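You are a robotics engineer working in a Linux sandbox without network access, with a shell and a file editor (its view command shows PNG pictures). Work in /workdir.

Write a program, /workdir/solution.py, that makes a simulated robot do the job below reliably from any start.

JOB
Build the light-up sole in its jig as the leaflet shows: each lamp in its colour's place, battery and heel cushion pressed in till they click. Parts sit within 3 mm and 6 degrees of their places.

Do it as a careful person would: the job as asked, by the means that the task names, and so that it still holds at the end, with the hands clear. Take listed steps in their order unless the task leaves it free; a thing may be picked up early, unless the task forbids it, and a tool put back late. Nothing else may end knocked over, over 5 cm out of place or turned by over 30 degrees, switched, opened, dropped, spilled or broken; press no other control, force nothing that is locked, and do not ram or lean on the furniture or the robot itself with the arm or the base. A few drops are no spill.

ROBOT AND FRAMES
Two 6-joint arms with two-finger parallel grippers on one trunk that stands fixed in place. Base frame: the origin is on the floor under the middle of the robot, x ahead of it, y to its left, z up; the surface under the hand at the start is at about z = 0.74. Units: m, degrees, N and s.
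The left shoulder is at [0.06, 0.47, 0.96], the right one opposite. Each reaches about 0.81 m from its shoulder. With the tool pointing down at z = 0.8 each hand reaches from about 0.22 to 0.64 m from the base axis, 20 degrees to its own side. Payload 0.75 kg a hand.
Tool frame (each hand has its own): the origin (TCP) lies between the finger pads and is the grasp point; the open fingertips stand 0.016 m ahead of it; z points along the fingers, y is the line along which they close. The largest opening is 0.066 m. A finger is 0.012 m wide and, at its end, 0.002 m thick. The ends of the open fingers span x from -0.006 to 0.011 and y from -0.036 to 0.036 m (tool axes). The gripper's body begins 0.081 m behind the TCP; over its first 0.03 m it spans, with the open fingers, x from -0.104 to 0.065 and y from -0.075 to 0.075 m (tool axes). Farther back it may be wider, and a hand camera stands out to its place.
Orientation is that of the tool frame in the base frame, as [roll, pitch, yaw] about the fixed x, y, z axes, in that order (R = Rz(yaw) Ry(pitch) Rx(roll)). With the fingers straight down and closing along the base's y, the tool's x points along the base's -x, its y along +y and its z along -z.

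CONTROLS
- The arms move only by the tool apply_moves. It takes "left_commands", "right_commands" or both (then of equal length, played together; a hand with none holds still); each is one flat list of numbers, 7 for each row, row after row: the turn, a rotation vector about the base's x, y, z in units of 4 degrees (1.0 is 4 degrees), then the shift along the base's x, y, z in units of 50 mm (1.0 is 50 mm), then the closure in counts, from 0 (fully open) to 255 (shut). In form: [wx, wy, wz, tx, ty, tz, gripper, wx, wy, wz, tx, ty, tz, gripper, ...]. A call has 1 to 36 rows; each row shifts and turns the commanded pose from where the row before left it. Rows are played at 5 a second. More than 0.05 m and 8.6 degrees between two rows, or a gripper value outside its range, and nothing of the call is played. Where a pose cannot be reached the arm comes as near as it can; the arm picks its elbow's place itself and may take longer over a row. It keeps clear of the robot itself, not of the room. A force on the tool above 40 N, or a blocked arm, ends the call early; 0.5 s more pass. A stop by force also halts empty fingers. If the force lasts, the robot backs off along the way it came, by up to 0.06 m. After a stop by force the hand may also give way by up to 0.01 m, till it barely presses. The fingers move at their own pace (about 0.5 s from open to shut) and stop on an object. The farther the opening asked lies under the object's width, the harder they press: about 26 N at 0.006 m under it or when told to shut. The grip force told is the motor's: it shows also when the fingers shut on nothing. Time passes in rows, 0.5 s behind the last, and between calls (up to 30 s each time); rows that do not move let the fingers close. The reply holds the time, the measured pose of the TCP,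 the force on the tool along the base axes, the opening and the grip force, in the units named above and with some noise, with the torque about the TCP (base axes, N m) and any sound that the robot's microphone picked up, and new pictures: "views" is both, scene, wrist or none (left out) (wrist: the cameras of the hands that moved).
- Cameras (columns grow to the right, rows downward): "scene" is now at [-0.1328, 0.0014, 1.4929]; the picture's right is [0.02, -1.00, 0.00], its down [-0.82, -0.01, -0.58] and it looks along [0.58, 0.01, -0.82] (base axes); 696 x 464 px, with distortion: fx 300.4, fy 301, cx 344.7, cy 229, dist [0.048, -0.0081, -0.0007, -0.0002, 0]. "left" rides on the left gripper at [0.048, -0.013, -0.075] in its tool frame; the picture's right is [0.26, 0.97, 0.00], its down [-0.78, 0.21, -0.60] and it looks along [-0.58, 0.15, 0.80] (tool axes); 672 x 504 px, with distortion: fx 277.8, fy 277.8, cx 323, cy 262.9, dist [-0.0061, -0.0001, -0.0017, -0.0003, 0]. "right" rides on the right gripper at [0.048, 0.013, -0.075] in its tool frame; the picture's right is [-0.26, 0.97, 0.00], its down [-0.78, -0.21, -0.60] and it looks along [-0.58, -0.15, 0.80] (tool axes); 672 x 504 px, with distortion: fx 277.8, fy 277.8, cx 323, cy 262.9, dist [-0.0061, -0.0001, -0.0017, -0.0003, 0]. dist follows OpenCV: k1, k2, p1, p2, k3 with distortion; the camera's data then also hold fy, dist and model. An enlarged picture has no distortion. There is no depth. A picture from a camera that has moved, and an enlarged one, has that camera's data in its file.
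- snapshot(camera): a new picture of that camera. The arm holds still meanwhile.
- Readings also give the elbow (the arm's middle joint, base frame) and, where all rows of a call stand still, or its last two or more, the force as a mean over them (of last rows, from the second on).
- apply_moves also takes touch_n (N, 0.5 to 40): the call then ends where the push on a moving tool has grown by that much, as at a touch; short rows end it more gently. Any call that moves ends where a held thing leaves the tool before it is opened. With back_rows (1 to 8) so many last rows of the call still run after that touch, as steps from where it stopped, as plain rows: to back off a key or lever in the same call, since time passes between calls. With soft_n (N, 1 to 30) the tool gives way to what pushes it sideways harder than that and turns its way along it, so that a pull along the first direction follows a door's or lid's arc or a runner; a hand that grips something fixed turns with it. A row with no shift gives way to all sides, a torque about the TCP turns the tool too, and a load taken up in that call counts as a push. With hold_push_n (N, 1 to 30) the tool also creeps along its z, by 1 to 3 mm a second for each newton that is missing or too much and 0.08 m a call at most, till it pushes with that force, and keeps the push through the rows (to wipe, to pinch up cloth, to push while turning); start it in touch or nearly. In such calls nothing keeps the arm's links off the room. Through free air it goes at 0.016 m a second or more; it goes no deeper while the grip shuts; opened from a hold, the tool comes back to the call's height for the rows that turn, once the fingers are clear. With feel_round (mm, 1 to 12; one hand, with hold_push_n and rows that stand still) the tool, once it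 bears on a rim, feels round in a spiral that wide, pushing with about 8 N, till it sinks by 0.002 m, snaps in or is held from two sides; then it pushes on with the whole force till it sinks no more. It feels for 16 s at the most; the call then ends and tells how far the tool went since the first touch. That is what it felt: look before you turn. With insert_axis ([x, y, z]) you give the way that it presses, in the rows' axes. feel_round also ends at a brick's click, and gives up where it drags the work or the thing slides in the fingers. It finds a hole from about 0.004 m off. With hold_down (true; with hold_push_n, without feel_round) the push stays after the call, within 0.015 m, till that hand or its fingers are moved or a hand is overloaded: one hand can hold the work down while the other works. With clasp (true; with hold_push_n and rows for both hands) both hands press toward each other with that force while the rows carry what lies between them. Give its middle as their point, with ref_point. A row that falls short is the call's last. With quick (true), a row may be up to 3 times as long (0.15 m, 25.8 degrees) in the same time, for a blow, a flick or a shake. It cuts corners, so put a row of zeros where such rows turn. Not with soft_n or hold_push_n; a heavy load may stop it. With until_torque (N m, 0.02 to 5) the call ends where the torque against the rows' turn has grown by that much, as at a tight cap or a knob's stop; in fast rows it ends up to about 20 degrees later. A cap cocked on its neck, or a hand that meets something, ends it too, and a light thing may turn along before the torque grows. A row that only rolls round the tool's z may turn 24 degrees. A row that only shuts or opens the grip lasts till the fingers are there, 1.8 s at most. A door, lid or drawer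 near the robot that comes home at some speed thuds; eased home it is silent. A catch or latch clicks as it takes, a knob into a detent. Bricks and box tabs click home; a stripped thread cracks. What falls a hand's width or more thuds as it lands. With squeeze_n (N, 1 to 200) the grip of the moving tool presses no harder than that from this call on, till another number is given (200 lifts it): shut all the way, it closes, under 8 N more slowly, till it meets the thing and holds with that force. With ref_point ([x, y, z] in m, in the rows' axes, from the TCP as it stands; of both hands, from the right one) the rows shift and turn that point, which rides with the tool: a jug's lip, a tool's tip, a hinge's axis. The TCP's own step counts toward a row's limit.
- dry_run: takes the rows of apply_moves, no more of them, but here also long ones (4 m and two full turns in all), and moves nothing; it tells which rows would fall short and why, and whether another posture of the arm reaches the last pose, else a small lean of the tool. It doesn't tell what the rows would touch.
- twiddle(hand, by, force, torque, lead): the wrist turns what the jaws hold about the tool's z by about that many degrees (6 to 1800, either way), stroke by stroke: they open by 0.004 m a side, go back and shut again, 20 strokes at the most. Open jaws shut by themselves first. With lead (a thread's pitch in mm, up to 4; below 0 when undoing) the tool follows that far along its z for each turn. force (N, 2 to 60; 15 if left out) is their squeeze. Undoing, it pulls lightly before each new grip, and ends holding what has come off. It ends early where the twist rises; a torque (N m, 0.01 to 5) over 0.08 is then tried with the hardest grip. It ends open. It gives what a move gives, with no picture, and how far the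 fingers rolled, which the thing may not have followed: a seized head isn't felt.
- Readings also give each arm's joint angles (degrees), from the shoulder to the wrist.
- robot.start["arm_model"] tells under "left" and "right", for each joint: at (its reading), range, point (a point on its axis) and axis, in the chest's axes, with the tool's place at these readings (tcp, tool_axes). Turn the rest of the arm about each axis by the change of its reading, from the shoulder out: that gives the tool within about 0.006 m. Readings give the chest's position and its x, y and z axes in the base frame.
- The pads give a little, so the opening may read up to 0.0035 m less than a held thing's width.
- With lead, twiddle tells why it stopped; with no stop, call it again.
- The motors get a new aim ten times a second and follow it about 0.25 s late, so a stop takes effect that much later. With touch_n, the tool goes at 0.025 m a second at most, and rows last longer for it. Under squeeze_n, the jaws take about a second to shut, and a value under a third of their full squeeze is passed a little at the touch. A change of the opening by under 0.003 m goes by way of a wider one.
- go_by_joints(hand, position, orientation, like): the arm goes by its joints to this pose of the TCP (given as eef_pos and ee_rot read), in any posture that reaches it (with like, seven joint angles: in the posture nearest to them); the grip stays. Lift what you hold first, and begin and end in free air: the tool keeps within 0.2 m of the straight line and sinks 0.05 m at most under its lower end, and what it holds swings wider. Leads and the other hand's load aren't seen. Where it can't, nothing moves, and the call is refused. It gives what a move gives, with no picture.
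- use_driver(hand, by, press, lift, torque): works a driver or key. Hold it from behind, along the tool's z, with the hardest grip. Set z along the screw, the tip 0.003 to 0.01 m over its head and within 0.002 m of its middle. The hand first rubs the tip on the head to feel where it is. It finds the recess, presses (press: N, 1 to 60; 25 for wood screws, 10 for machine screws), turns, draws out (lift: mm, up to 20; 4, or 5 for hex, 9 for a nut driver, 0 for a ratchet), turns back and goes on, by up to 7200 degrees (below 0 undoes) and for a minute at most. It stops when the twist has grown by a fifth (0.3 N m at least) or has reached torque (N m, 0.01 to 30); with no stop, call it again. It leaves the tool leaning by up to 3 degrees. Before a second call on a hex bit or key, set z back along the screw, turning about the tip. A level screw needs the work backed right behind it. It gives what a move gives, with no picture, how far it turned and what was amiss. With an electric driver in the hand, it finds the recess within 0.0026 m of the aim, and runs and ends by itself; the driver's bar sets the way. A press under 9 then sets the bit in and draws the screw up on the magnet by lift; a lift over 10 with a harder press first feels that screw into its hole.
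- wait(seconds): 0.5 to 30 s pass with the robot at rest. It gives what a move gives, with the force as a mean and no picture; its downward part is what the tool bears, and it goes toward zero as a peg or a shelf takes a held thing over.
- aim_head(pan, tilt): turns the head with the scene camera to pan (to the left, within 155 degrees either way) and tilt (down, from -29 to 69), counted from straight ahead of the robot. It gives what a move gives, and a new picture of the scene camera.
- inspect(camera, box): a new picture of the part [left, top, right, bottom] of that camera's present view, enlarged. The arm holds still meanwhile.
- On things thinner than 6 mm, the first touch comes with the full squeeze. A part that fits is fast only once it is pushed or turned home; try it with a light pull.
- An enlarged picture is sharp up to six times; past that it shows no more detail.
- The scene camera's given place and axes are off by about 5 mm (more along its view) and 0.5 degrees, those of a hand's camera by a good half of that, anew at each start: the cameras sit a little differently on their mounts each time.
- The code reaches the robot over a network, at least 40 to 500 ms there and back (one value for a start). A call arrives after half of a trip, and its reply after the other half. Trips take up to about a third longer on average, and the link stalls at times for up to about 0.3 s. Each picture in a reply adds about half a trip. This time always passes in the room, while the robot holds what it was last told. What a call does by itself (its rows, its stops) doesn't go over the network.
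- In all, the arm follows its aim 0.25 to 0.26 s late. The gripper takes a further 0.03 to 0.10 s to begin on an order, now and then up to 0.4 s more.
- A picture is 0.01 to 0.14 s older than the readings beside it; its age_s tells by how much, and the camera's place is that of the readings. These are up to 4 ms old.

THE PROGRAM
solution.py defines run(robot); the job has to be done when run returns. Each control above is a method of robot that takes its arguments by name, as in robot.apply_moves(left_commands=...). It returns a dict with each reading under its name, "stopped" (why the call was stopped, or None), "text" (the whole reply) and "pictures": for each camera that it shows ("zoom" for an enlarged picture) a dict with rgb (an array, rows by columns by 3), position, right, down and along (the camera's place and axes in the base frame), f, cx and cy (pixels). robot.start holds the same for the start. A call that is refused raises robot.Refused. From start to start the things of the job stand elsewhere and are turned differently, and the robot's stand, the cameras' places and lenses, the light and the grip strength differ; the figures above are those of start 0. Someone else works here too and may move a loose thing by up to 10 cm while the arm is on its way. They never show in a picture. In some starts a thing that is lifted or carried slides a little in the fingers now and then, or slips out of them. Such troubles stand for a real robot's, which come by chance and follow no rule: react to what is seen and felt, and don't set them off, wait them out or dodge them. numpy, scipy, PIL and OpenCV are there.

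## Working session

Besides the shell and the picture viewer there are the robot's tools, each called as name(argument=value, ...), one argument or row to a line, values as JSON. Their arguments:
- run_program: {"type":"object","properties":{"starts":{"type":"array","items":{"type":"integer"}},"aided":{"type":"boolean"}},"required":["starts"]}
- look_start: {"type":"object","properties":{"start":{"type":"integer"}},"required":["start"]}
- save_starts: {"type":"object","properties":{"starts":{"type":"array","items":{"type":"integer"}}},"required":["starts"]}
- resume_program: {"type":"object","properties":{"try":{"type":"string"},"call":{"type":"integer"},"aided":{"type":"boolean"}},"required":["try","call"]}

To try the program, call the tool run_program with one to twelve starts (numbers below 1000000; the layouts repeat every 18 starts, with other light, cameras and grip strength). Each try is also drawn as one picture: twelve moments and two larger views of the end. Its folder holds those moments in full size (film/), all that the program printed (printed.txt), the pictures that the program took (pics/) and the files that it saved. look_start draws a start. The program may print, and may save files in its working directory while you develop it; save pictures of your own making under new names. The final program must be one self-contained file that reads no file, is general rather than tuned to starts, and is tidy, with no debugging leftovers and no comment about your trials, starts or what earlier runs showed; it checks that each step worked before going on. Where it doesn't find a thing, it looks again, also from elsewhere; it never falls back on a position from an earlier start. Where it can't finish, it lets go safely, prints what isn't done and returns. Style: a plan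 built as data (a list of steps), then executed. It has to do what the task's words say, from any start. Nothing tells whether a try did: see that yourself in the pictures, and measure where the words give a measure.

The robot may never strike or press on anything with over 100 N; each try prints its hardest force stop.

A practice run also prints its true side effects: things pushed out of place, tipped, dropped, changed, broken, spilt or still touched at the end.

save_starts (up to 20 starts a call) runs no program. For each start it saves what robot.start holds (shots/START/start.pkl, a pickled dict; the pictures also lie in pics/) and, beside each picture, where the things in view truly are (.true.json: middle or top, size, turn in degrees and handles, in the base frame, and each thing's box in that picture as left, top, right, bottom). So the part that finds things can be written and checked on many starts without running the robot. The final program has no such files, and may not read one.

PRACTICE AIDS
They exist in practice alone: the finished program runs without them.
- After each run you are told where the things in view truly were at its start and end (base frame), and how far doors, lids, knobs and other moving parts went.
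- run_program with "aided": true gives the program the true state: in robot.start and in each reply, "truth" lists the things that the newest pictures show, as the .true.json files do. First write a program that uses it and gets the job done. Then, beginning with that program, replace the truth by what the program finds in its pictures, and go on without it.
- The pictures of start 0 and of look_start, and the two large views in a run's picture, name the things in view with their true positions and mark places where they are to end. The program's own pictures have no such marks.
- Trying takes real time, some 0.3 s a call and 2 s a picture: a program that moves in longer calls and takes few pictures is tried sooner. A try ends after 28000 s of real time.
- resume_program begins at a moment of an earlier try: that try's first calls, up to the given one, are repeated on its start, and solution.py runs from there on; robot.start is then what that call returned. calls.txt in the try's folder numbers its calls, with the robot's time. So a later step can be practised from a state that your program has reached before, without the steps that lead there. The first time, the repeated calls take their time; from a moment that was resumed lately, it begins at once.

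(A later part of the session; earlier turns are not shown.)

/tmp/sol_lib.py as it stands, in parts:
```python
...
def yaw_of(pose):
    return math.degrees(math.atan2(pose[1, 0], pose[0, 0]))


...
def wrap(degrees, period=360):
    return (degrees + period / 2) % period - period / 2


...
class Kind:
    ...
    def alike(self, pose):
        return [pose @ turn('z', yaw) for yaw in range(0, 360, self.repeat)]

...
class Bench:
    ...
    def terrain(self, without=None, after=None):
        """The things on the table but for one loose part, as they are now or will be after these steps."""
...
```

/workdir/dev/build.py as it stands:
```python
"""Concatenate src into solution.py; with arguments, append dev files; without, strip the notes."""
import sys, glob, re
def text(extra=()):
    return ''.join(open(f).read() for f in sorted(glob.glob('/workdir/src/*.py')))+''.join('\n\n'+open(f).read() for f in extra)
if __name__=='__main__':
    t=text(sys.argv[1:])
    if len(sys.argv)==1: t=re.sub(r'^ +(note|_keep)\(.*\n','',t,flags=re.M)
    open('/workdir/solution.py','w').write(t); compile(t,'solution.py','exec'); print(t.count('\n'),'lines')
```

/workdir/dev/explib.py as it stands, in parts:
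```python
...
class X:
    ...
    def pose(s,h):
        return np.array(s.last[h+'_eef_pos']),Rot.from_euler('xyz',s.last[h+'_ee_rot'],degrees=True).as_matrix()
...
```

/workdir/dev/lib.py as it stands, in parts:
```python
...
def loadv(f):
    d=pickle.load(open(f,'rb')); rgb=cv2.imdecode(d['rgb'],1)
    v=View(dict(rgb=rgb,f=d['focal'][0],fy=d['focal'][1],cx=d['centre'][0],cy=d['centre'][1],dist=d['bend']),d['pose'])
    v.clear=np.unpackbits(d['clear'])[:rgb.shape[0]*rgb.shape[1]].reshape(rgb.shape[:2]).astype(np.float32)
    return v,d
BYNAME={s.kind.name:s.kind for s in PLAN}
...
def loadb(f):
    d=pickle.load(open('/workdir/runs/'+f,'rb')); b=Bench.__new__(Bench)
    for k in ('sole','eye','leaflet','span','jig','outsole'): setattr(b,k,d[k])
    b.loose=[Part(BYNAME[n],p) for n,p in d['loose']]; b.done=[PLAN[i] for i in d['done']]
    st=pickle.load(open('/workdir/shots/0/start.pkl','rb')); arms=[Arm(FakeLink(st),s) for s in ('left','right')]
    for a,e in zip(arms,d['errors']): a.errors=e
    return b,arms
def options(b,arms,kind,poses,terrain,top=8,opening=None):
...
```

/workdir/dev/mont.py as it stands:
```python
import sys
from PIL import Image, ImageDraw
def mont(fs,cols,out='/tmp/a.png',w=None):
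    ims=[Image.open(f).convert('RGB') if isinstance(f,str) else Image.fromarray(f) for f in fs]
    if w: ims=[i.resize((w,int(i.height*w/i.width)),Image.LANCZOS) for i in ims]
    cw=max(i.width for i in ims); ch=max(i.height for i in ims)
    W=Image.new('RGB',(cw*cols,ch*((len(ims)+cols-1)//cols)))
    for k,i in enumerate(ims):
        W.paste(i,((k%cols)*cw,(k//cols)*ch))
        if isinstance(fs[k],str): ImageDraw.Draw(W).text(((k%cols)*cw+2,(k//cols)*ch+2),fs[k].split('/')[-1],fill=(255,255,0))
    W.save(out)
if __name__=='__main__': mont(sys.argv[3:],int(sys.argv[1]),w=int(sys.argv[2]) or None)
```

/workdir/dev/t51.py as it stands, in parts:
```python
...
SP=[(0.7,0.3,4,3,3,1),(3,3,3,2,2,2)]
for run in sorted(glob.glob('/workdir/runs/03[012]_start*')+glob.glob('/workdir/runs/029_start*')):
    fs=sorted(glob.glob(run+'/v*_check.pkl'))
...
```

run_program(
  starts=[127,128,129,130,131,132,133,134,135,136,137,138],
)

```text
start 127: the program ran to its end; ended at 936 s after 580 calls; force stops 0; side effects: none; picture: runs/044_start127/film.png
truly, at the start (base frame, m): flasher module middle [0.522, 0.222, 0.745], turned 109.0 degrees; sole stiffener middle [0.641, 0.236, 0.747], turned 179.0 degrees; forefoot pad middle [0.492, 0.312, 0.747], turned -132.0 degrees; lamp capsule middle [0.619, -0.251, 0.747], turned -71.0 degrees; lamp capsule middle [0.395, 0.023, 0.747], turned 58.0 degrees; lamp capsule middle [0.647, -0.204, 0.747], turned 80.0 degrees; lamp capsule middle [0.535, -0.27, 0.747], turned 128.0 degrees; lamp capsule middle [0.576, -0.165, 0.747], turned 132.0 degrees; lamp capsule middle [0.475, -0.055, 0.747], turned 158.0 degrees; midsole middle [0.371, -0.213, 0.748], turned 112.0 degrees; flasher battery middle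 [0.563, 0.382, 0.745], turned -112.0 degrees; heel cushion middle [0.762, 0.32, 0.745], turned 173.0 degrees; outsole middle [0.555, 0.03, 0.755], turned -90.0 degrees
truly, at the end (base frame, m): flasher module middle [0.555, 0.101, 0.761], turned 90.0 degrees; sole stiffener middle [0.553, 0.041, 0.763], turned 90.0 degrees; lamp capsule middle [0.529, 0.062, 0.763], turned -21.0 degrees; lamp capsule middle [0.586, -0.026, 0.763], turned 50.0 degrees; lamp capsule middle [0.524, -0.026, 0.763], turned 90.0 degrees; lamp capsule middle [0.577, 0.062, 0.763], turned -176.0 degrees; lamp capsule middle [0.523, 0.018, 0.763], turned 178.0 degrees; midsole middle [0.555, 0.03, 0.77], turned -89.0 degrees; heel cushion middle [0.555, 0.101, 0.78], turned 125.0 degrees
Looking again: the flasher module is no longer where it was.
The sole is built.

start 128: the program ran to its end; ended at 891 s after 513 calls; force stops 0; side effects: none; picture: runs/044_start128/film.png
truly, at the start (base frame, m): flasher module middle [0.442, 0.056, 0.745], turned 88.0 degrees; sole stiffener middle [0.405, 0.419, 0.747], turned -103.0 degrees; forefoot pad middle [0.576, 0.441, 0.747], turned -160.0 degrees; lamp capsule middle [0.383, -0.094, 0.747], turned 99.0 degrees; lamp capsule middle [0.458, 0.218, 0.747], turned -168.0 degrees; lamp capsule middle [0.325, -0.077, 0.747], turned 91.0 degrees; lamp capsule middle [0.459, -0.05, 0.747], turned -6.0 degrees; lamp capsule middle [0.424, 0.169, 0.747], turned 26.0 degrees; lamp capsule middle [0.307, 0.126, 0.747], turned -107.0 degrees; midsole middle [0.571, -0.237, 0.748], turned 46.0 degrees; flasher battery middle [0.578, 0.31, 0.745], turned -65.0 degrees; heel cushion middle [0.438, 0.295, 0.745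], turned 112.0 degrees; outsole middle [0.555, 0.13, 0.755], turned -90.0 degrees
truly, at the end (base frame, m): flasher module middle [0.556, 0.201, 0.761], turned 90.0 degrees; sole stiffener middle [0.555, 0.141, 0.763], turned -91.0 degrees; forefoot pad middle [0.556, 0.072, 0.763], turned 90.0 degrees; lamp capsule middle [0.582, 0.118, 0.763], turned 128.0 degrees; lamp capsule middle [0.586, 0.074, 0.763], turned -178.0 degrees; lamp capsule middle [0.578, 0.162, 0.763], turned 130.0 degrees; lamp capsule middle [0.525, 0.074, 0.763], turned 25.0 degrees; lamp capsule middle [0.53, 0.162, 0.763], turned 14.0 degrees; lamp capsule middle [0.524, 0.118, 0.763], turned -77.0 degrees; midsole middle [0.555, 0.131, 0.77], turned -90.0 degrees; flasher battery middle [0.556, 0.201, 0.766], turned -90.0 degrees; heel cushion middle [0.555, 0.202, 0.78], turned 143.0 degrees
Looking again: the left arm was stopped in row 9 (left hand): the held thing left the tool; the commanded pose is now the measured one.
Looking again: the right arm was stopped in row 6 (right hand): the held thing left the tool; the commanded pose is now the measured one.
Putting the midsole back: the midsole has slid in the fingers.
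The sole is built.

start 129: the program ran to its end; ended at 936 s after 539 calls; force stops 0; side effects: none; picture: runs/044_start129/film.png
truly, at the start (base frame, m): flasher module middle [0.421, 0.102, 0.745], turned 93.0 degrees; sole stiffener middle [0.321, 0.323, 0.747], turned 24.0 degrees; forefoot pad middle [0.474, 0.218, 0.747], turned -115.0 degrees; lamp capsule middle [0.356, -0.269, 0.747], turned -108.0 degrees; lamp capsule middle [0.645, -0.124, 0.747], turned 17.0 degrees; lamp capsule middle [0.447, -0.206, 0.747], turned -166.0 degrees; lamp capsule middle [0.337, -0.081, 0.747], turned -168.0 degrees; lamp capsule middle [0.478, -0.171, 0.747], turned -153.0 degrees; lamp capsule middle [0.366, -0.232, 0.747], turned -45.0 degrees; midsole middle [0.582, -0.268, 0.748], turned -107.0 degrees; flasher battery middle [0.388, 0.339, 0.745], turned -71.0 degrees; heel cushion middle [0.636, 0.217, 0.745], turned -136.0 degrees; outsole middle [0.555, 0.03, 0.755], turned -90.0 degrees
truly, at the end (base frame, m): flasher module middle [0.554, 0.1, 0.761], turned 90.0 degrees; sole stiffener middle [0.553, 0.04, 0.763], turned 90.0 degrees; forefoot pad middle [0.556, -0.029, 0.763], turned -90.0 degrees; lamp capsule middle [0.53, 0.061, 0.764], turned 13.0 degrees; lamp capsule middle [0.525, -0.027, 0.763], turned -149.0 degrees; lamp capsule middle [0.577, 0.061, 0.763], turned -146.0 degrees; lamp capsule middle [0.582, 0.017, 0.763], turned -124.0 degrees; lamp capsule middle [0.524, 0.017, 0.763], turned 9.0 degrees; midsole middle [0.555, 0.03, 0.77], turned -90.0 degrees; flasher battery middle [0.554, 0.1, 0.766], turned -90.0 degrees; heel cushion middle [0.555, 0.101, 0.78], turned -145.0 degrees
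The sole is built.

start 130: the program ran to its end; ended at 312 s after 170 calls; force stops 0; side effects: none; picture: runs/044_start130/film.png
truly, at the start (base frame, m): flasher module middle [0.599, 0.237, 0.745], turned 151.0 degrees; sole stiffener middle [0.362, 0.019, 0.747], turned -1.0 degrees; forefoot pad middle [0.707, 0.287, 0.747], turned 167.0 degrees; lamp capsule middle [0.448, -0.037, 0.747], turned 180.0 degrees; lamp capsule middle [0.39, -0.361, 0.747], turned -168.0 degrees; lamp capsule middle [0.33, -0.024, 0.747], turned 52.0 degrees; lamp capsule middle [0.433, -0.002, 0.747], turned 65.0 degrees; lamp capsule middle [0.454, -0.19, 0.747], turned 142.0 degrees; lamp capsule middle [0.379, -0.214, 0.747], turned -40.0 degrees; midsole middle [0.532, -0.341, 0.748], turned -84.0 degrees; flasher battery middle [0.398, 0.262, 0.745], turned -99.0 degrees; heel cushion middle [0.473, 0.243, 0.745], turned -49.0 degrees; outsole middle [0.555, -0.02, 0.755], turned -90.0 degrees
truly, at the end (base frame, m): flasher module middle [0.555, 0.051, 0.761], turned 90.0 degrees; sole stiffener middle [0.554, -0.01, 0.763], turned 90.0 degrees; forefoot pad middle [0.803, 0.31, 0.747], turned 168.0 degrees; lamp capsule middle [0.448, -0.037, 0.747], turned 180.0 degrees; lamp capsule middle [0.39, -0.361, 0.747], turned -168.0 degrees; lamp capsule middle [0.33, -0.024, 0.747], turned 52.0 degrees; lamp capsule middle [0.433, -0.002, 0.747], turned 65.0 degrees; lamp capsule middle [0.454, -0.19, 0.747], turned 142.0 degrees; lamp capsule middle [0.379, -0.214, 0.747], turned -40.0 degrees; midsole middle [0.532, -0.341, 0.748], turned -84.0 degrees; flasher battery middle [0.398, 0.262, 0.745], turned -99.0 degrees; heel cushion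 middle [0.473, 0.243, 0.745], turned -49.0 degrees
Looking again: the jaws missed the forefoot pad.
Looking again: no forefoot pad is to be seen within reach.
Looking again: no forefoot pad is to be seen within reach.
Looking again: no forefoot pad is to be seen within reach.
Looking again: no forefoot pad is to be seen within reach.
Looking again: no forefoot pad is to be seen within reach.
Looking again: no forefoot pad is to be seen within reach.
Looking again: no forefoot pad is to be seen within reach.
Giving up: the forefoot pad is not in its place after 8 attempts. Not done: forefoot pad, battery, blue lamp, red lamp, green lamp, red lamp, green lamp, blue lamp, midsole, heel cushion.

start 131: the program ran to its end; ended at 959 s after 575 calls; force stops 0; side effects: none; picture: runs/044_start131/film.png
truly, at the start (base frame, m): flasher module middle [0.276, 0.178, 0.745], turned 35.0 degrees; sole stiffener middle [0.522, 0.111, 0.747], turned -163.0 degrees; forefoot pad middle [0.714, 0.31, 0.747], turned -133.0 degrees; lamp capsule middle [0.459, 0.02, 0.747], turned 109.0 degrees; lamp capsule middle [0.444, -0.459, 0.747], turned -169.0 degrees; lamp capsule middle [0.431, -0.214, 0.747], turned 15.0 degrees; lamp capsule middle [0.548, -0.257, 0.747], turned 15.0 degrees; lamp capsule middle [0.446, -0.259, 0.747], turned -118.0 degrees; lamp capsule middle [0.435, -0.106, 0.747], turned 20.0 degrees; midsole middle [0.719, -0.402, 0.748], turned 175.0 degrees; flasher battery middle [0.411, 0.247, 0.745], turned -122.0 degrees; heel cushion middle [0.418, 0.083, 0.745], turned -23.0 degrees; outsole middle [0.555, -0.07, 0.755], turned -90.0 degrees
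truly, at the end (base frame, m): flasher module middle [0.555, 0.001, 0.761], turned -90.0 degrees; sole stiffener middle [0.553, -0.059, 0.763], turned -90.0 degrees; forefoot pad middle [0.556, -0.127, 0.763], turned 90.0 degrees; lamp capsule middle [0.582, -0.081, 0.763], turned 88.0 degrees; lamp capsule middle [0.523, -0.082, 0.763], turned -141.0 degrees; lamp capsule middle [0.524, -0.126, 0.763], turned 34.0 degrees; lamp capsule middle [0.529, -0.038, 0.763], turned -106.0 degrees; lamp capsule middle [0.586, -0.125, 0.763], turned -1.0 degrees; midsole middle [0.554, -0.069, 0.77], turned -89.0 degrees; flasher battery middle [0.555, 0.001, 0.766], turned 91.0 degrees; heel cushion middle [0.554, 0.002, 0.78], turned -33.0 degrees
The sole is built.

start 132: the program ran to its end; ended at 869 s after 544 calls; force stops 0; side effects: none; picture: runs/044_start132/film.png
truly, at the start (base frame, m): flasher module middle [0.682, 0.234, 0.745], turned 149.0 degrees; sole stiffener middle [0.397, 0.274, 0.747], turned 3.0 degrees; forefoot pad middle [0.361, 0.366, 0.747], turned -91.0 degrees; lamp capsule middle [0.433, -0.078, 0.747], turned 142.0 degrees; lamp capsule middle [0.58, -0.227, 0.747], turned -180.0 degrees; lamp capsule middle [0.447, 0.055, 0.747], turned -84.0 degrees; lamp capsule middle [0.529, 0.307, 0.747], turned 174.0 degrees; lamp capsule middle [0.396, 0.085, 0.747], turned 106.0 degrees; lamp capsule middle [0.666, 0.073, 0.747], turned -49.0 degrees; midsole middle [0.709, -0.225, 0.748], turned 54.0 degrees; flasher battery middle [0.404, 0.342, 0.745], turned -97.0 degrees; heel cushion middle [0.421, 0.515, 0.745], turned 17.0 degrees; outsole middle [0.555, 0.13, 0.755], turned -90.0 degrees
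truly, at the end (base frame, m): flasher module middle [0.556, 0.201, 0.761], turned 89.0 degrees; sole stiffener middle [0.554, 0.141, 0.763], turned 89.0 degrees; forefoot pad middle [0.556, 0.072, 0.763], turned 89.0 degrees; lamp capsule middle [0.53, 0.162, 0.763], turned 161.0 degrees; lamp capsule middle [0.524, 0.118, 0.763], turned -139.0 degrees; lamp capsule middle [0.578, 0.162, 0.763], turned -64.0 degrees; lamp capsule middle [0.525, 0.074, 0.763], turned 167.0 degrees; lamp capsule middle [0.582, 0.118, 0.763], turned 136.0 degrees; lamp capsule middle [0.586, 0.074, 0.763], turned -119.0 degrees; midsole middle [0.555, 0.129, 0.77], turned -90.0 degrees; flasher battery middle [0.556, 0.201, 0.766], turned -90.0 degrees; heel cushion middle [0.556, 0.2, 0.78], turned -53.0 degrees
Looking again: the forefoot pad is no longer where it was.
The sole is built.

start 133: the program ran to its end; ended at 1001 s after 575 calls; force stops 0; side effects: none; picture: runs/044_start133/film.png
truly, at the start (base frame, m): flasher module middle [0.355, 0.316, 0.745], turned -156.0 degrees; sole stiffener middle [0.654, 0.147, 0.747], turned 160.0 degrees; forefoot pad middle [0.53, 0.414, 0.747], turned 82.0 degrees; lamp capsule middle [0.453, -0.041, 0.747], turned 99.0 degrees; lamp capsule middle [0.357, -0.245, 0.747], turned -130.0 degrees; lamp capsule middle [0.403, 0.056, 0.747], turned -10.0 degrees; lamp capsule middle [0.458, 0.083, 0.747], turned -89.0 degrees; lamp capsule middle [0.401, 0.017, 0.747], turned 105.0 degrees; lamp capsule middle [0.699, -0.207, 0.747], turned -99.0 degrees; midsole middle [0.543, -0.382, 0.748], turned -179.0 degrees; flasher battery middle [0.396, 0.253, 0.745], turned -109.0 degrees; heel cushion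 middle [0.526, 0.209, 0.745], turned -50.0 degrees; outsole middle [0.555, 0.03, 0.755], turned -90.0 degrees
truly, at the end (base frame, m): flasher module middle [0.556, 0.101, 0.761], turned -90.0 degrees; sole stiffener middle [0.554, 0.041, 0.763], turned 90.0 degrees; lamp capsule middle [0.526, -0.026, 0.763], turned -28.0 degrees; lamp capsule middle [0.578, 0.062, 0.763], turned -78.0 degrees; lamp capsule middle [0.53, 0.062, 0.763], turned 118.0 degrees; lamp capsule middle [0.524, 0.018, 0.763], turned -82.0 degrees; midsole middle [0.555, 0.03, 0.77], turned -89.0 degrees; flasher battery middle [0.556, 0.101, 0.766], turned -89.0 degrees; heel cushion middle [0.555, 0.101, 0.78], turned -68.0 degrees
Looking again: the fingers do not get round the midsole.
The sole is built.

start 134: the program ran to its end; ended at 596 s after 350 calls; force stops 0; side effects: none; picture: runs/044_start134/film.png
truly, at the start (base frame, m): flasher module middle [0.584, 0.233, 0.745], turned -11.0 degrees; sole stiffener middle [0.638, 0.247, 0.747], turned 89.0 degrees; forefoot pad middle [0.439, 0.154, 0.747], turned 161.0 degrees; lamp capsule middle [0.635, 0.071, 0.747], turned -128.0 degrees; lamp capsule middle [0.329, 0.043, 0.747], turned 136.0 degrees; lamp capsule middle [0.522, -0.187, 0.747], turned 94.0 degrees; lamp capsule middle [0.445, 0.045, 0.747], turned 30.0 degrees; lamp capsule middle [0.553, -0.221, 0.747], turned 139.0 degrees; lamp capsule middle [0.401, -0.044, 0.747], turned 23.0 degrees; midsole middle [0.702, -0.304, 0.748], turned 97.0 degrees; flasher battery middle [0.582, 0.391, 0.745], turned -85.0 degrees; heel cushion middle [0.42, 0.331, 0.745], turned -172.0 degrees; outsole middle [0.555, 0.03, 0.755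], turned -90.0 degrees
truly, at the end (base frame, m): flasher module middle [0.554, 0.102, 0.761], turned -90.0 degrees; sole stiffener middle [0.553, 0.042, 0.763], turned 90.0 degrees; forefoot pad middle [0.556, -0.027, 0.763], turned 90.0 degrees; lamp capsule middle [0.669, 0.025, 0.747], turned -129.0 degrees; lamp capsule middle [0.329, 0.043, 0.747], turned 136.0 degrees; lamp capsule middle [0.577, 0.063, 0.763], turned 51.0 degrees; lamp capsule middle [0.581, 0.018, 0.763], turned -171.0 degrees; lamp capsule middle [0.585, -0.026, 0.763], turned 23.0 degrees; midsole middle [0.702, -0.304, 0.748], turned 97.0 degrees; flasher battery middle [0.554, 0.102, 0.766], turned -91.0 degrees; heel cushion middle [0.42, 0.331, 0.745], turned -172.0 degrees
Looking again: the red lamp is no longer where it was.
Looking again: no red lamp is to be seen within reach.
Looking again: no red lamp is to be seen within reach.
Looking again: no red lamp is to be seen within reach.
Looking again: no red lamp is to be seen within reach.
Looking again: no red lamp is to be seen within reach.
Looking again: no red lamp is to be seen within reach.
Looking again: no red lamp is to be seen within reach.
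Looking again: no red lamp is to be seen within reach.
Giving up: the red lamp is not in its place after 8 attempts. Not done: red lamp, green lamp, blue lamp, midsole, heel cushion.

start 135: the program ran to its end; ended at 970 s after 537 calls; force stops 0; side effects: none; picture: runs/044_start135/film.png
truly, at the start (base frame, m): flasher module middle [0.518, 0.337, 0.745], turned -86.0 degrees; sole stiffener middle [0.387, 0.316, 0.747], turned -22.0 degrees; forefoot pad middle [0.624, 0.559, 0.747], turned 6.0 degrees; lamp capsule middle [0.485, -0.252, 0.747], turned 65.0 degrees; lamp capsule middle [0.456, 0.08, 0.747], turned 25.0 degrees; lamp capsule middle [0.585, -0.024, 0.747], turned -81.0 degrees; lamp capsule middle [0.635, 0.091, 0.747], turned -78.0 degrees; lamp capsule middle [0.428, 0.19, 0.747], turned -25.0 degrees; lamp capsule middle [0.402, -0.148, 0.747], turned 103.0 degrees; midsole middle [0.649, -0.262, 0.748], turned 85.0 degrees; flasher battery middle [0.448, 0.377, 0.745], turned -133.0 degrees; heel cushion middle [0.395, 0.489, 0.745], turned 150.0 degrees; outsole middle [0.555, 0.13, 0.755], turned -90.0 degrees
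truly, at the end (base frame, m): flasher module middle [0.555, 0.201, 0.761], turned -91.0 degrees; sole stiffener middle [0.554, 0.141, 0.763], turned 90.0 degrees; lamp capsule middle [0.53, 0.162, 0.763], turned 104.0 degrees; lamp capsule middle [0.586, 0.074, 0.763], turned 44.0 degrees; lamp capsule middle [0.525, 0.074, 0.763], turned -83.0 degrees; lamp capsule middle [0.577, 0.162, 0.763], turned -68.0 degrees; lamp capsule middle [0.582, 0.118, 0.763], turned -22.0 degrees; lamp capsule middle [0.523, 0.118, 0.763], turned 102.0 degrees; midsole middle [0.555, 0.13, 0.77], turned -90.0 degrees; flasher battery middle [0.555, 0.201, 0.766], turned -91.0 degrees; heel cushion middle [0.556, 0.201, 0.78], turned 149.0 degrees
Putting the midsole back: the midsole has slid in the fingers.
The sole is built.

start 136: the program ran to its end; ended at 934 s after 531 calls; force stops 0; side effects: none; picture: runs/044_start136/film.png
truly, at the start (base frame, m): flasher module middle [0.457, 0.099, 0.745], turned -142.0 degrees; sole stiffener middle [0.386, -0.013, 0.747], turned -112.0 degrees; forefoot pad middle [0.609, 0.157, 0.747], turned -41.0 degrees; lamp capsule middle [0.438, -0.157, 0.747], turned 65.0 degrees; lamp capsule middle [0.459, -0.003, 0.747], turned 104.0 degrees; lamp capsule middle [0.568, -0.415, 0.747], turned 150.0 degrees; lamp capsule middle [0.428, -0.093, 0.747], turned -51.0 degrees; lamp capsule middle [0.441, -0.302, 0.747], turned -1.0 degrees; lamp capsule middle [0.311, -0.335, 0.747], turned 97.0 degrees; midsole middle [0.607, -0.3, 0.748], turned -2.0 degrees; flasher battery middle [0.543, 0.113, 0.745], turned -63.0 degrees; heel cushion middle [0.433, 0.193, 0.745], turned 91.0 degrees; outsole middle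 [0.555, -0.07, 0.755], turned -90.0 degrees
truly, at the end (base frame, m): flasher module middle [0.556, 0.0, 0.761], turned -91.0 degrees; sole stiffener middle [0.555, -0.06, 0.763], turned -90.0 degrees; forefoot pad middle [0.556, -0.129, 0.763], turned -90.0 degrees; lamp capsule middle [0.583, -0.083, 0.763], turned 60.0 degrees; lamp capsule middle [0.587, -0.128, 0.763], turned 79.0 degrees; lamp capsule middle [0.525, -0.127, 0.763], turned 180.0 degrees; lamp capsule middle [0.578, -0.039, 0.763], turned -43.0 degrees; lamp capsule middle [0.531, -0.039, 0.763], turned 29.0 degrees; lamp capsule middle [0.524, -0.083, 0.763], turned 117.0 degrees; midsole middle [0.556, -0.071, 0.77], turned -90.0 degrees; flasher battery middle [0.556, 0.0, 0.766], turned -91.0 degrees; heel cushion middle [0.557, 0.0, 0.78], turned 102.0 degrees
Looking again: the stiffener is no longer where it was.
The sole is built.

start 137: the program ran to its end; ended at 956 s after 536 calls; force stops 0; side effects: none; picture: runs/044_start137/film.png
truly, at the start (base frame, m): flasher module middle [0.547, 0.231, 0.745], turned 154.0 degrees; sole stiffener middle [0.371, -0.056, 0.747], turned -26.0 degrees; forefoot pad middle [0.657, 0.164, 0.747], turned -150.0 degrees; lamp capsule middle [0.376, -0.103, 0.747], turned -60.0 degrees; lamp capsule middle [0.486, -0.22, 0.747], turned 119.0 degrees; lamp capsule middle [0.664, -0.092, 0.747], turned 176.0 degrees; lamp capsule middle [0.514, -0.266, 0.747], turned -133.0 degrees; lamp capsule middle [0.455, -0.06, 0.747], turned -128.0 degrees; lamp capsule middle [0.536, -0.218, 0.747], turned 77.0 degrees; midsole middle [0.671, -0.322, 0.748], turned 113.0 degrees; flasher battery middle [0.452,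 0.183, 0.745], turned -64.0 degrees; heel cushion middle [0.304, 0.074, 0.745], turned 118.0 degrees; outsole middle [0.555, -0.02, 0.755], turned -90.0 degrees
truly, at the end (base frame, m): flasher module middle [0.554, 0.05, 0.761], turned 90.0 degrees; sole stiffener middle [0.553, -0.01, 0.763], turned -90.0 degrees; forefoot pad middle [0.556, -0.079, 0.763], turned 90.0 degrees; lamp capsule middle [0.529, 0.012, 0.763], turned -37.0 degrees; lamp capsule middle [0.523, -0.033, 0.763], turned 125.0 degrees; lamp capsule middle [0.525, -0.077, 0.763], turned 125.0 degrees; midsole middle [0.554, -0.02, 0.77], turned -90.0 degrees; flasher battery middle [0.554, 0.05, 0.766], turned -89.0 degrees; heel cushion middle [0.555, 0.051, 0.78], turned 137.0 degrees
The sole is built.

start 138: the program ran to its end; ended at 844 s after 507 calls; force stops 0; side effects: none; picture: runs/044_start138/film.png
truly, at the start (base frame, m): flasher module middle [0.392, 0.012, 0.745], turned 134.0 degrees; sole stiffener middle [0.427, -0.104, 0.747], turned -134.0 degrees; forefoot pad middle [0.535, 0.2, 0.747], turned 70.0 degrees; lamp capsule middle [0.307, -0.187, 0.747], turned -176.0 degrees; lamp capsule middle [0.291, -0.14, 0.747], turned 30.0 degrees; lamp capsule middle [0.354, -0.178, 0.747], turned 66.0 degrees; lamp capsule middle [0.406, -0.175, 0.747], turned 77.0 degrees; lamp capsule middle [0.626, -0.262, 0.747], turned 27.0 degrees; midsole middle [0.516, -0.308, 0.748], turned 119.0 degrees; flasher battery middle [0.612, 0.275, 0.745], turned -65.0 degrees; heel cushion middle [0.375, 0.196, 0.745], turned -99.0 degrees; outsole middle [0.555, -0.02, 0.755], turned -90.0 degrees
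truly, at the end (base frame, m): flasher module middle [0.554, 0.05, 0.761], turned 90.0 degrees; sole stiffener middle [0.553, -0.01, 0.763], turned -90.0 degrees; forefoot pad middle [0.555, -0.079, 0.763], turned 90.0 degrees; lamp capsule middle [0.529, 0.012, 0.763], turned -124.0 degrees; lamp capsule middle [0.523, -0.032, 0.763], turned 54.0 degrees; lamp capsule middle [0.524, -0.076, 0.763], turned 80.0 degrees; lamp capsule middle [0.576, 0.012, 0.763], turned 131.0 degrees; lamp capsule middle [0.586, -0.076, 0.763], turned 36.0 degrees; midsole middle [0.554, -0.02, 0.77], turned -90.0 degrees; heel cushion middle [0.555, 0.051, 0.78], turned -109.0 degrees
The sole is built.
```

```bash
cd /workdir/dev; grep -v "sink\|bear\|rise \|sighting\|errors" ../runs/044_start130/notes.txt | cut -c1-200 | head -40; echo; grep -v "sink\|bear\|rise \|sighting\|errors\|held\|base\|grip" ../runs/044_start134/notes.txt | cut -c1-200 | head -50; cat > t54.py <<'EOF'
from lib import *
ims=[]
for run in ('044_start130','044_start134'):
    f=sorted(glob.glob(f'/workdir/runs/{run}/b*.pkl'))[-1]
    b,arms=loadb(f.split('runs/')[1])
    print(run,[(p.kind.name,p.pose[:3,3].round(),round(yaw_of(p.pose))) for p in b.loose]); print(b.leaflet[0][:2])
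    n=int(f[-8:-4])
    for k in (n-2,n):
        ims.append(loadv(f'/workdir/runs/{run}/v{k:04d}_scene.pkl')[0].rgb.astype(np.uint8))
    ims.append(loadv(f'/workdir/runs/{run}/v{n-1:04d}_scene.pkl')[0].rgb.astype(np.uint8))
mont(ims,3,w=640)
EOF
python3 t54.py
```

```text
[51] PLAN flasher module left True 1.95 42 tilt 32.0 5.5 55 [596.52 247.67 740.  ] [ 35.09  67.82  39.65 -33.91  77.38 -76.3 ] [  48.45   59.33   53.26  -32.6    48.44 -115.42]
[54] loose flasher module 1.0 143 [ 0.04 -0.   -0.43 -0.    0.02 -0.  ] [-1.32  0.34  0.52]
[59] grip flasher module 42 41.0 31.2
[60] held 1.0 103 [ 0.1  -0.11 -0.05 -0.05 -0.    0.09]
[64] held 0.99 103 [ 0.06 -0.03 -0.08  0.03 -0.02  0.03]
[64] base 0.99 209 [ 0.15  0.22  0.05  0.   -0.12 -0.02]
[69] SET flasher module 3.76 [-0.55 -0.1  -3.31 -0.23  0.05 -0.28]
[76] DONE flasher module
[79] PLAN stiffener left False 4.86 15 tilt 25.0 8 28 [358.68  28.94 740.  ] [ 65.54  46.27  81.15 -33.26  44.9  -95.25] [ 54.81  60.63  51.55 -15.6   87.83 -33.04]
[81] loose stiffener 1.0 139 [-0.24 -0.15 -1.24 -0.02 -0.04 -0.  ] [-0.71 -0.45  0.35]
[87] grip stiffener 15 14.1 31.3
[88] held 0.98 94 [-0.15 -0.07 -0.12 -0.   -0.1  -0.  ]
[100] PLAN stiffener right True 2.47 15 tilt 43.0 8 28 [390.65 109.75 740.  ] [ 52.53  58.4   64.45  50.03  31.38 101.15] [33.3  68.12 40.5  42.65 53.84 99.64]
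[102] loose stiffener 0.8 111 [ 0.23 -0.66  1.7   0.05 -0.01  0.03] [ 0.07 -1.43 -0.15]
[113] grip stiffener 15 13.9 31.2
[114] held 0.83 73 [ 0.41 -0.23 -0.06  0.06  0.07 -0.25]
[118] held 0.78 83 [ 0.51  0.03 -0.06  0.03  0.22  0.54]
[118] base 1.0 206 [ 0.31 -0.03  0.13  0.04 -0.04 -0.05]
[124] SET stiffener 5.23 [-0.37 -0.47 -4.35 -0.44 -0.09  0.16]
[131] DONE stiffener
[134] PLAN forefoot pad left False 6.19 30 tilt 25.0 8 43 [704.27 297.43 740.  ] [16.71 66.03 39.93 -2.92 48.29  3.29] [ 53.26  55.39  61.66  19.93  43.81 -50.28]
[136] loose forefoot pad 1.0 161 [ 1.03 -0.02 -1.86 -0.18  0.39  0.4 ] [0.09 0.4  0.08]
[142] grip forefoot pad 30 0.3 24.2
[143] SETBACK the jaws missed the forefoot pad
[149] SETBACK no forefoot pad is to be seen within reach
[152] SETBACK no forefoot pad is to be seen within reach
[155] SETBACK no forefoot pad is to be seen within reach
[158] SETBACK no forefoot pad is to be seen within reach
[161] SETBACK no forefoot pad is to be seen within reach
[164] SETBACK no forefoot pad is to be seen within reach
[167] SETBACK no forefoot pad is to be seen within reach
[170] memory 190 cpu 16.13

[48] gather midsole [ 701.23 -304.09  740.  ] None
[51] PLAN flasher module left True 1.8 34 tilt 25.0 5.5 47 [583.35 233.55 740.  ] [  25.92   45.91   82.23  -12.28   29.89 -152.24] [ 28.69  60.08  49.23  25.83  62.07 111.4 ]
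[55] loose flasher module 1.0 162 [ 0.04  0.06  0.65 -0.22  0.1   0.  ] [-1.41 -0.42  1.14]
[72] SET flasher module 4.5 [-0.25  0.78 -4.57  0.4   0.22 -0.05]
[79] DONE flasher module
[82] PLAN stiffener left True 3.24 58 tilt 32.0 8 66.0 [636.25 247.59 740.  ] [  24.58   51.43   73.28  -25.18   29.51 -134.23] [  47.64   62.53   46.76  -28.98   53.61 -114.83]
[85] loose stiffener 1.0 139 [-0.01  0.03  0.26  0.03 -0.    0.  ] [0.34 0.03 1.15]
[101] SET stiffener 6.0 [-1.04  0.92 -5.89  0.07  0.48 -0.06]
[108] DONE stiffener
[111] PLAN forefoot pad left False 3.34 48 tilt 25.0 8 61 [438.1  154.51 740.  ] [ 48.13  52.91  67.41 -22.09  75.   -50.12] [ 56.79  47.5   78.58 -26.91  64.07 -60.51]
[113] loose forefoot pad 1.0 135 [ 0.04 -0.05 -0.45 -0.03  0.03  0.  ] [-0.49 -0.22  1.09]
[132] PLAN forefoot pad right True 1.19 48 tilt 32.0 8 61 [389.98 109.92 740.  ] [  62.47   59.41   56.4   -15.39   35.05 -149.61] [  48.3    64.75   41.96  -27.27   55.   -117.97]
[136] loose forefoot pad 1.0 135 [-0.04  0.07 -0.57 -0.02 -0.04 -0.  ] [-0.74 -0.85  0.86]
[153] SET forefoot pad 6.0 [-0.39 -0.11 -5.32  0.04  0.1   0.13]
[160] DONE forefoot pad
[163] PLAN battery left True 0.87 16 tilt 25.0 6 29 [579.25 391.02 740.  ] [-1.59 49.94 73.76 30.52 59.4  81.42] [ 28.65  59.89  48.8   25.77  62.85 111.16]
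[165] loose battery 1.0 75 [ 0.1  -0.02  0.66  0.01 -0.02 -0.02] [ 0.5   0.27 -0.47]
[184] SET battery 4.3 [-0.21  0.2  -3.58  0.27  0.13 -0.32]
[191] PRESS battery left Rise(low=np.float64(-0.1038761706904392), high=np.float64(-0.03765227102242186), where=array([-10.26,   7.47])) 10.0
[198] HEARD snap
[205] DONE battery
[208] PLAN blue lamp left True 1.76 14 tilt 32.0 9.5 27 [443.72  45.13 740.  ] [  53.2    45.16   86.65  -39.61   28.08 -110.76] [  44.53   62.53   46.77  -27.83   52.   -118.49]
[211] loose blue lamp 0.93 42 [ 0.01  0.03  0.18 -0.02  0.   -0.  ] [-0.7   0.19 -0.  ]
[231] SET blue lamp 5.5 [-0.57  0.89 -4.85  0.09  0.31  0.25]
[238] DONE blue lamp
[241] PLAN red lamp left True 3.2 14 tilt 38.0 9.5 27 [633.77  71.68 740.  ] [  37.3    66.14   45.54  -18.83   34.87 -146.72] [  44.86   62.42   49.6   -25.69   37.36 -134.94]
[243] SETBACK the red lamp is no longer where it was
[249] PLAN red lamp right False 4.56 14 tilt 25.0 9.5 27 [ 551.64 -221.06  740.  ] [ 34.42  48.2   77.02 -28.93  48.31 -95.45] [ 56.62  39.35  95.55 -34.39  36.95 -94.88]
[251] loose red lamp 0.96 43 [ 0.    0.01 -0.01  0.04 -0.   -0.  ] [-0.77 -0.05 -0.  ]
[270] PLAN red lamp left True 2.15 14 tilt 32.0 9.5 27 [389.95 -88.09 740.  ] [  62.3    56.51   62.79  -21.11   34.3  -139.23] [  44.09   66.58   38.52  -16.68   48.28 -144.03]
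[272] loose red lamp 1.0 45 [-0.08 -0.13 -0.8   0.01 -0.01 -0.  ] [ 0.74  0.08 -0.  ]
[287] SET red lamp 4.14 [-0.64  0.4  -3.63  0.03  0.42 -0.08]
[294] DONE red lamp
[297] PLAN green lamp right True 3.74 14 tilt 32.0 9.5 27 [399.49 -44.27 740.  ] [ 59.58  43.17  90.72 -45.15  33.91 -92.68] [  44.81   68.32   34.71  -20.77   52.47 -134.74]
[299] loose green lamp 1.0 45 [-0.    0.04 -0.15  0.03  0.02 -0.  ] [-0.16 -0.24 -0.  ]
[316] SET green lamp 4.85 [-0.74 -0.05 -3.72  0.12  0.49  0.01]
[323] DONE green lamp
[326] SETBACK no red lamp is to be seen within reach
[329] SETBACK no red lamp is to be seen within reach
[332] SETBACK no red lamp is to be seen within reach
[335] SETBACK no red lamp is to be seen within reach
[338] SETBACK no red lamp is to be seen within reach
[341] SETBACK no red lamp is to be seen within reach
[344] SETBACK no red lamp is to be seen within reach
[347] SETBACK no red lamp is to be seen within reach
[350] memory 196 cpu 31.43
044_start130 [('midsole', array([ 529., -330.,  740.]), -84), ('heel cushion', array([470., 253., 740.]), 0), ('blue lamp', array([431.,   8., 740.]), 0), ('blue lamp', array([327., -14., 740.]), 0), ('forefoot pad', array([800., 321., 740.]), 167), ('green lamp', array([ 387., -350.,  740.]), 0), ('red lamp', array([445., -27., 740.]), 0), ('green lamp', array([ 376., -204.,  740.]), 0), ('battery', array([394., 272., 740.]), 81), ('red lamp', array([ 451., -180.,  740.]), 0)]
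[[ 692. -228.  740.]
 [ 656.  211.  740.]]
044_start134 [('heel cushion', array([418., 331., 740.]), 0), ('midsole', array([ 701., -304.,  740.]), 98), ('blue lamp', array([ 521., -187.,  740.]), 0), ('red lamp', array([668.,  26., 740.]), 0), ('green lamp', array([328.,  43., 740.]), 0)]
[[701. -84. 740.]
 [695. 352. 740.]]
```

View /tmp/a.png

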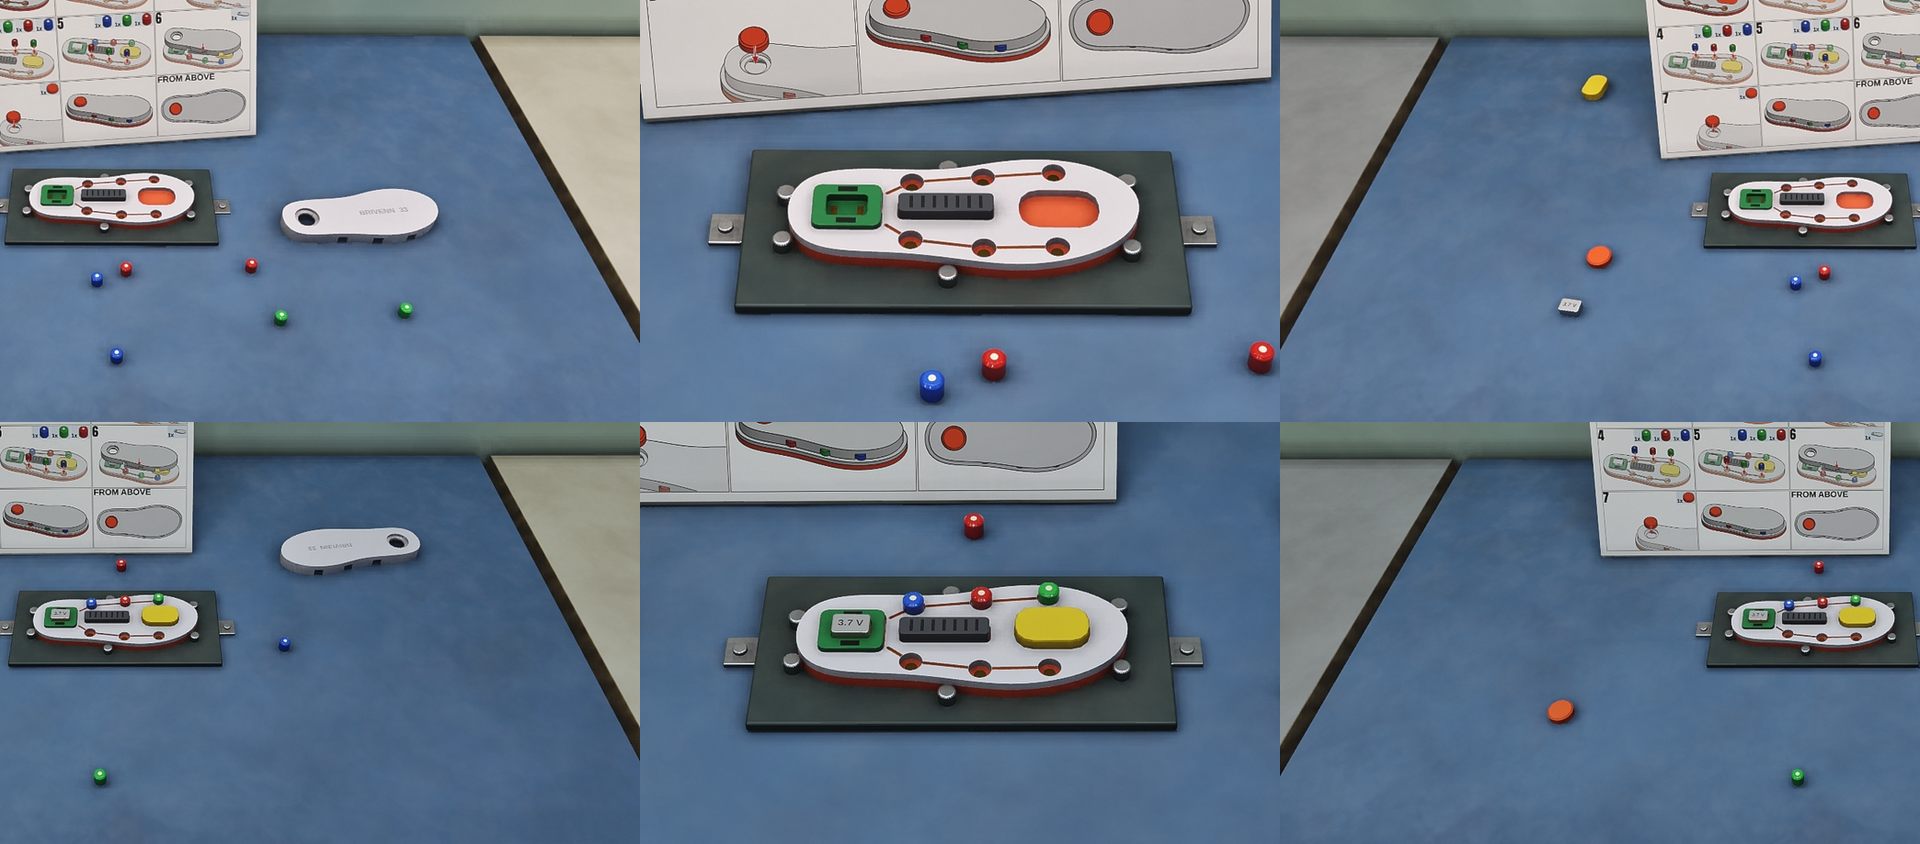

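```bash
cd /workdir/dev; cat > t55.py <<'EOF'
from lib import *
st=pickle.load(open('/workdir/shots/0/start.pkl','rb'))
for j in st['arm_model']['left']['joints'] if isinstance(st['arm_model']['left'],dict) and 'joints' in st['arm_model']['left'] else [st['arm_model']['left']]: print(j)
E=[]
for run in sorted(glob.glob('/workdir/runs/0[34]*_start*')):
    f=sorted(glob.glob(run+'/b*.pkl'))
    if f: E+=list(pickle.load(open(f[-1],'rb'))['errors'])
E=np.array(E); print(E.mean(0)); print(E.std(0))
for run,name in (('044_start130','forefoot pad'),('044_start134','red lamp')):
    f=sorted(glob.glob(f'/workdir/runs/{run}/b*.pkl'))[-1]
    b,arms=loadb(f.split('runs/')[1]); print(arms[0].errors)
    p=[p for p in b.loose if p.kind.name==name][0]
    options(b,arms,p.kind,p.kind.alike(p.pose),b.terrain(without=p),top=4)
mx=[]
for run in sorted(glob.glob('/workdir/runs/0[234]*_start*/log.pkl')):
    for n,name,k,r in pickle.load(open(run,'rb')):
        if 'left_joint angles' in r: mx+=[r['left_joint angles'],r['right_joint angles']]
mx=np.array(mx); print(mx.min(0),mx.max(0))
EOF
python3 t55.py
```

```text
{'at': [55.12, 32.26, 0.01, 62.37, -0.01, 86.19, 55.01], 'range': [[-175.0, 175.0], [-104.0, 70.0], [0.0, 0.0], [2.0, 178.0], [-175.0, 175.0], [-105.0, 126.0], [-175.0, 175.0]], 'point': [[0.06, 0.47, -0.048], [0.06, 0.47, 0.0], [0.06, 0.47, 0.0], [0.1804, 0.2973, 0.2219], [0.2944, 0.1338, 0.2058], [0.3514, 0.052, 0.1977], [0.3505, 0.0533, 0.093]], 'axis': [[0.0, 0.0, -1.0], [0.8203, 0.5719, 0.0], [0.0, 0.0, 0.0], [0.8203, 0.5719, 0.0], [-0.57, 0.8177, 0.0806], [0.8203, 0.5719, 0.0002], [0.008, -0.0118, 0.9999]], 'slides': [False, False, False, False, False, False, False], 'tcp': [0.3499, 0.0544, -0.002], 'tool_axes': [[-1.0, 0.0011, 0.0072], [0.0012, 0.9999, 0.0117], [-0.0072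, 0.0118, -0.9999]]}
[-0.12  0.09 -0.14  0.32 -0.5   0.41 -3.33 -0.54  0.23 -0.34 -0.52  0.38 -0.1   0.02  0.02]
[0.74 0.27 0.35 2.16 1.49 1.91 8.68 4.94 1.88 1.93 1.78 3.87 0.19 0.17 0.11]
[-0.45 -0.02 -0.17  1.34  0.98  0.32 -1.46 11.32 -0.99  2.48  0.85  2.12  0.02  0.07  0.02]
4.34 left 50 inf (0, 30.0, 5.5) -13 [12.51 73.84 34.19  0.07 21.2  -2.07] 99.0 8.5
4.34 left 50 inf (0, 30.0, 5.5) -13 [12.51 73.84 34.19  0.07 21.2  -2.07] 99.0 8.5
6.39 left 46 inf (0, 30.0, 5.5) -13 [ 12.52  75.89  28.82  -0.33  28.52 178.33] 99.0 8.5
6.39 left 46 inf (0, 30.0, 5.5) -13 [ 12.52  75.89  28.82  -0.33  28.52 178.33] 99.0 8.5
[ 0.25 -0.11 -0.26 -0.79 -1.29 -2.75 -8.87 -0.82 -2.23 -0.72 -2.05  1.15 -0.1   0.12  0.09]
9.74 right 25 6 (0, 14, 5.5) -10 [  43.62   79.24   12.32  -18.86   74.5  -122.67] 40.3 9.5
9.74 right 25 6 (0, 14, 5.5) -10 [  43.62   79.24   12.32  -18.86   74.5  -122.67] 40.3 9.5
9.76 right 25 6 (0, 14, 5.5) 0 [  42.8    79.26   12.32  -15.93   70.87 -133.36] 40.3 9.5
9.76 right 25 6 (0, 14, 5.5) 0 [  42.8    79.26   12.32  -15.93   70.87 -133.36] 40.3 9.5
[ -27.8  -33.9    0.    11.7 -124.2    9.6 -174.8] [ 80.1  70.1   0.  141.4 136.1 104.5 170. ]
```

```bash
cd /workdir/dev; cat > t56.py <<'EOF'
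from lib import *
import re
def far(p): return min(math.hypot(p[0]-60,p[1]-s) for s in (470,-470))
ev=[]; starts=[]; seen=set()
for run in sorted(glob.glob('/workdir/runs/02[5-9]_start*')+glob.glob('/workdir/runs/03[012]_start*')+glob.glob('/workdir/runs/04[4-9]_start*')):
    fs=sorted(glob.glob(run+'/b*.pkl'))
    if not fs or not glob.glob(run+'/notes.txt'): continue
    B=[(int(f[-8:-4]),pickle.load(open(f,'rb'))) for f in fs]
    if run.split('start')[1] not in seen: starts+=[(n,far(p[:3,3])) for n,p in B[0][1]['loose']]
    seen.add(run.split('start')[1])
    notes=[l for l in open(run+'/notes.txt')]
    for (n0,a),(n1,b) in zip(B,B[1:]):
        between=[l for l in notes if l[0]=='[' and re.match(r'\[\d+\]',l) and n0<=int(l[1:l.index(']')])<n1]
        sb=[l for l in between if 'SETBACK' in l]
        if not sb or 'left the tool' in sb[0] or 'slipped' in sb[0]: continue
        gone=[(n,p) for n,p in a['loose'] if not any(m==n and norm(q[:2,3]-p[:2,3])<6 for m,q in b['loose'])]
        new=[(n,p) for n,p in b['loose'] if not any(m==n and norm(q[:2,3]-p[:2,3])<6 for m,q in a['loose'])]
        if len(gone)==len(new)==1:
            p,q=gone[0][1],new[0][1]; d=q[:2,3]-p[:2,3]
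            ev.append((norm(d),far(p[:3,3]),far(q[:3,3])))
            print(run[-12:],gone[0][0][:9].ljust(9),len(a['done']),p[:2,3].round(),d.round(),round(norm(d)),round(wrap(yaw_of(q)-yaw_of(p),BYNAME[gone[0][0]].repeat)),'|',round(far(p[:3,3])),round(far(q[:3,3])),sb[0].split('SETBACK')[1][-22:-1])
d=np.array([x[1] for x in starts if x[0]!='midsole']); print(len(seen),np.percentile(d,[10,50,80,90,95,99,100]))
d=np.array([x[1] for x in starts if x[0]=='midsole']); print(np.percentile(d,[10,50,80,90,95,99,100]))
EOF
python3 t56.py
```

```text
/025_start23 forefoot  2 [348. 111.] [35. 56.] 66 -3 | 460 442 o longer where it was
/025_start25 stiffener 1 [654. 145.] [ 29. -54.] 62 4 | 678 730 o longer where it was
/025_start37 flasher m 0 [520. 216.] [39. 48.] 62 13 | 525 540 o longer where it was
/025_start45 flasher m 0 [520. 333.] [68. 44.] 80 2 | 480 535 o longer where it was
/026_start25 flasher m 0 [356. 315.] [-84. -20.] 86 -11 | 334 275 o longer where it was
/026_start40 battery   3 [386. 257.] [-33. -42.] 53 -8 | 390 389 o longer where it was
/026_start41 flasher m 0 [276. 185.] [ -5. -82.] 83 14 | 357 424 ed the flasher module
/026_start53 forefoot  2 [625. 547.] [-71. -35.] 79 5 | 570 496 o longer where it was
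/026_start54 battery   3 [525. 217.] [-13.  49.] 50 5 | 530 496 o longer where it was
/027_start56 battery   3 [576. 311.] [-84.  22.] 87 9 | 540 453 o longer where it was
/027_start57 forefoot  2 [463. 217.] [-59. -12.] 60 -2 | 476 434 o longer where it was
/027_start59 battery   3 [345. 157.] [-59.   9.] 60 30 | 424 379 o longer where it was
/027_start61 forefoot  2 [541. 412.] [-69.  54.] 88 6 | 485 412 o longer where it was
/027_start63 flasher m 0 [516. 330.] [86. 33.] 92 2 | 477 552 o longer where it was
/028_start67 stiffener 1 [491. 317.] [50. 25.] 56 -5 | 458 498 o longer where it was
/028_start69 battery   1 [478. 402.] [ -0. -11.] 11 -33 | 423 425 ffener has been moved
/028_start75 green lam 6 [ 651. -124.] [ 16. -83.] 84 0 | 685 661 missed the green lamp
/029_start84 forefoot  2 [530. 207.] [-23.  58.] 62 -1 | 539 492 o longer where it was
/029_start87 forefoot  2 [427. 255.] [ 1. 59.] 59 -6 | 426 400 o longer where it was
/030_start94 green lam 6 [ 378. -206.] [32. 40.] 51 0 | 413 463 missed the green lamp
/030_start95 red lamp  5 [450.  25.] [ 6. 52.] 52 0 | 592 558 o longer where it was
031_start106 flasher m 0 [459. 128.] [-55.  25.] 60 22 | 526 469 ed the flasher module
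031_start109 red lamp  5 [435. -90.] [ 6. 55.] 55 0 | 534 579 s missed the red lamp
044_start127 flasher m 0 [517. 223.] [30. 92.] 97 -15 | 520 512 o longer where it was
044_start130 forefoot  2 [704. 297.] [96. 23.] 99 1 | 667 755 ssed the forefoot pad
044_start132 forefoot  2 [358. 372.] [40. 80.] 90 -4 | 314 339 o longer where it was
044_start133 midsole   10 [ 547. -378.] [ 17. -47.] 50 4 | 495 505 get round the midsole
044_start134 red lamp  5 [634.  72.] [ 34. -46.] 57 0 | 698 753 o longer where it was
106 [378.77 523.99 600.77 666.09 692.17 717.29 735.67]
[477.   569.68 663.47 687.76 703.14 713.31 718.33]
```

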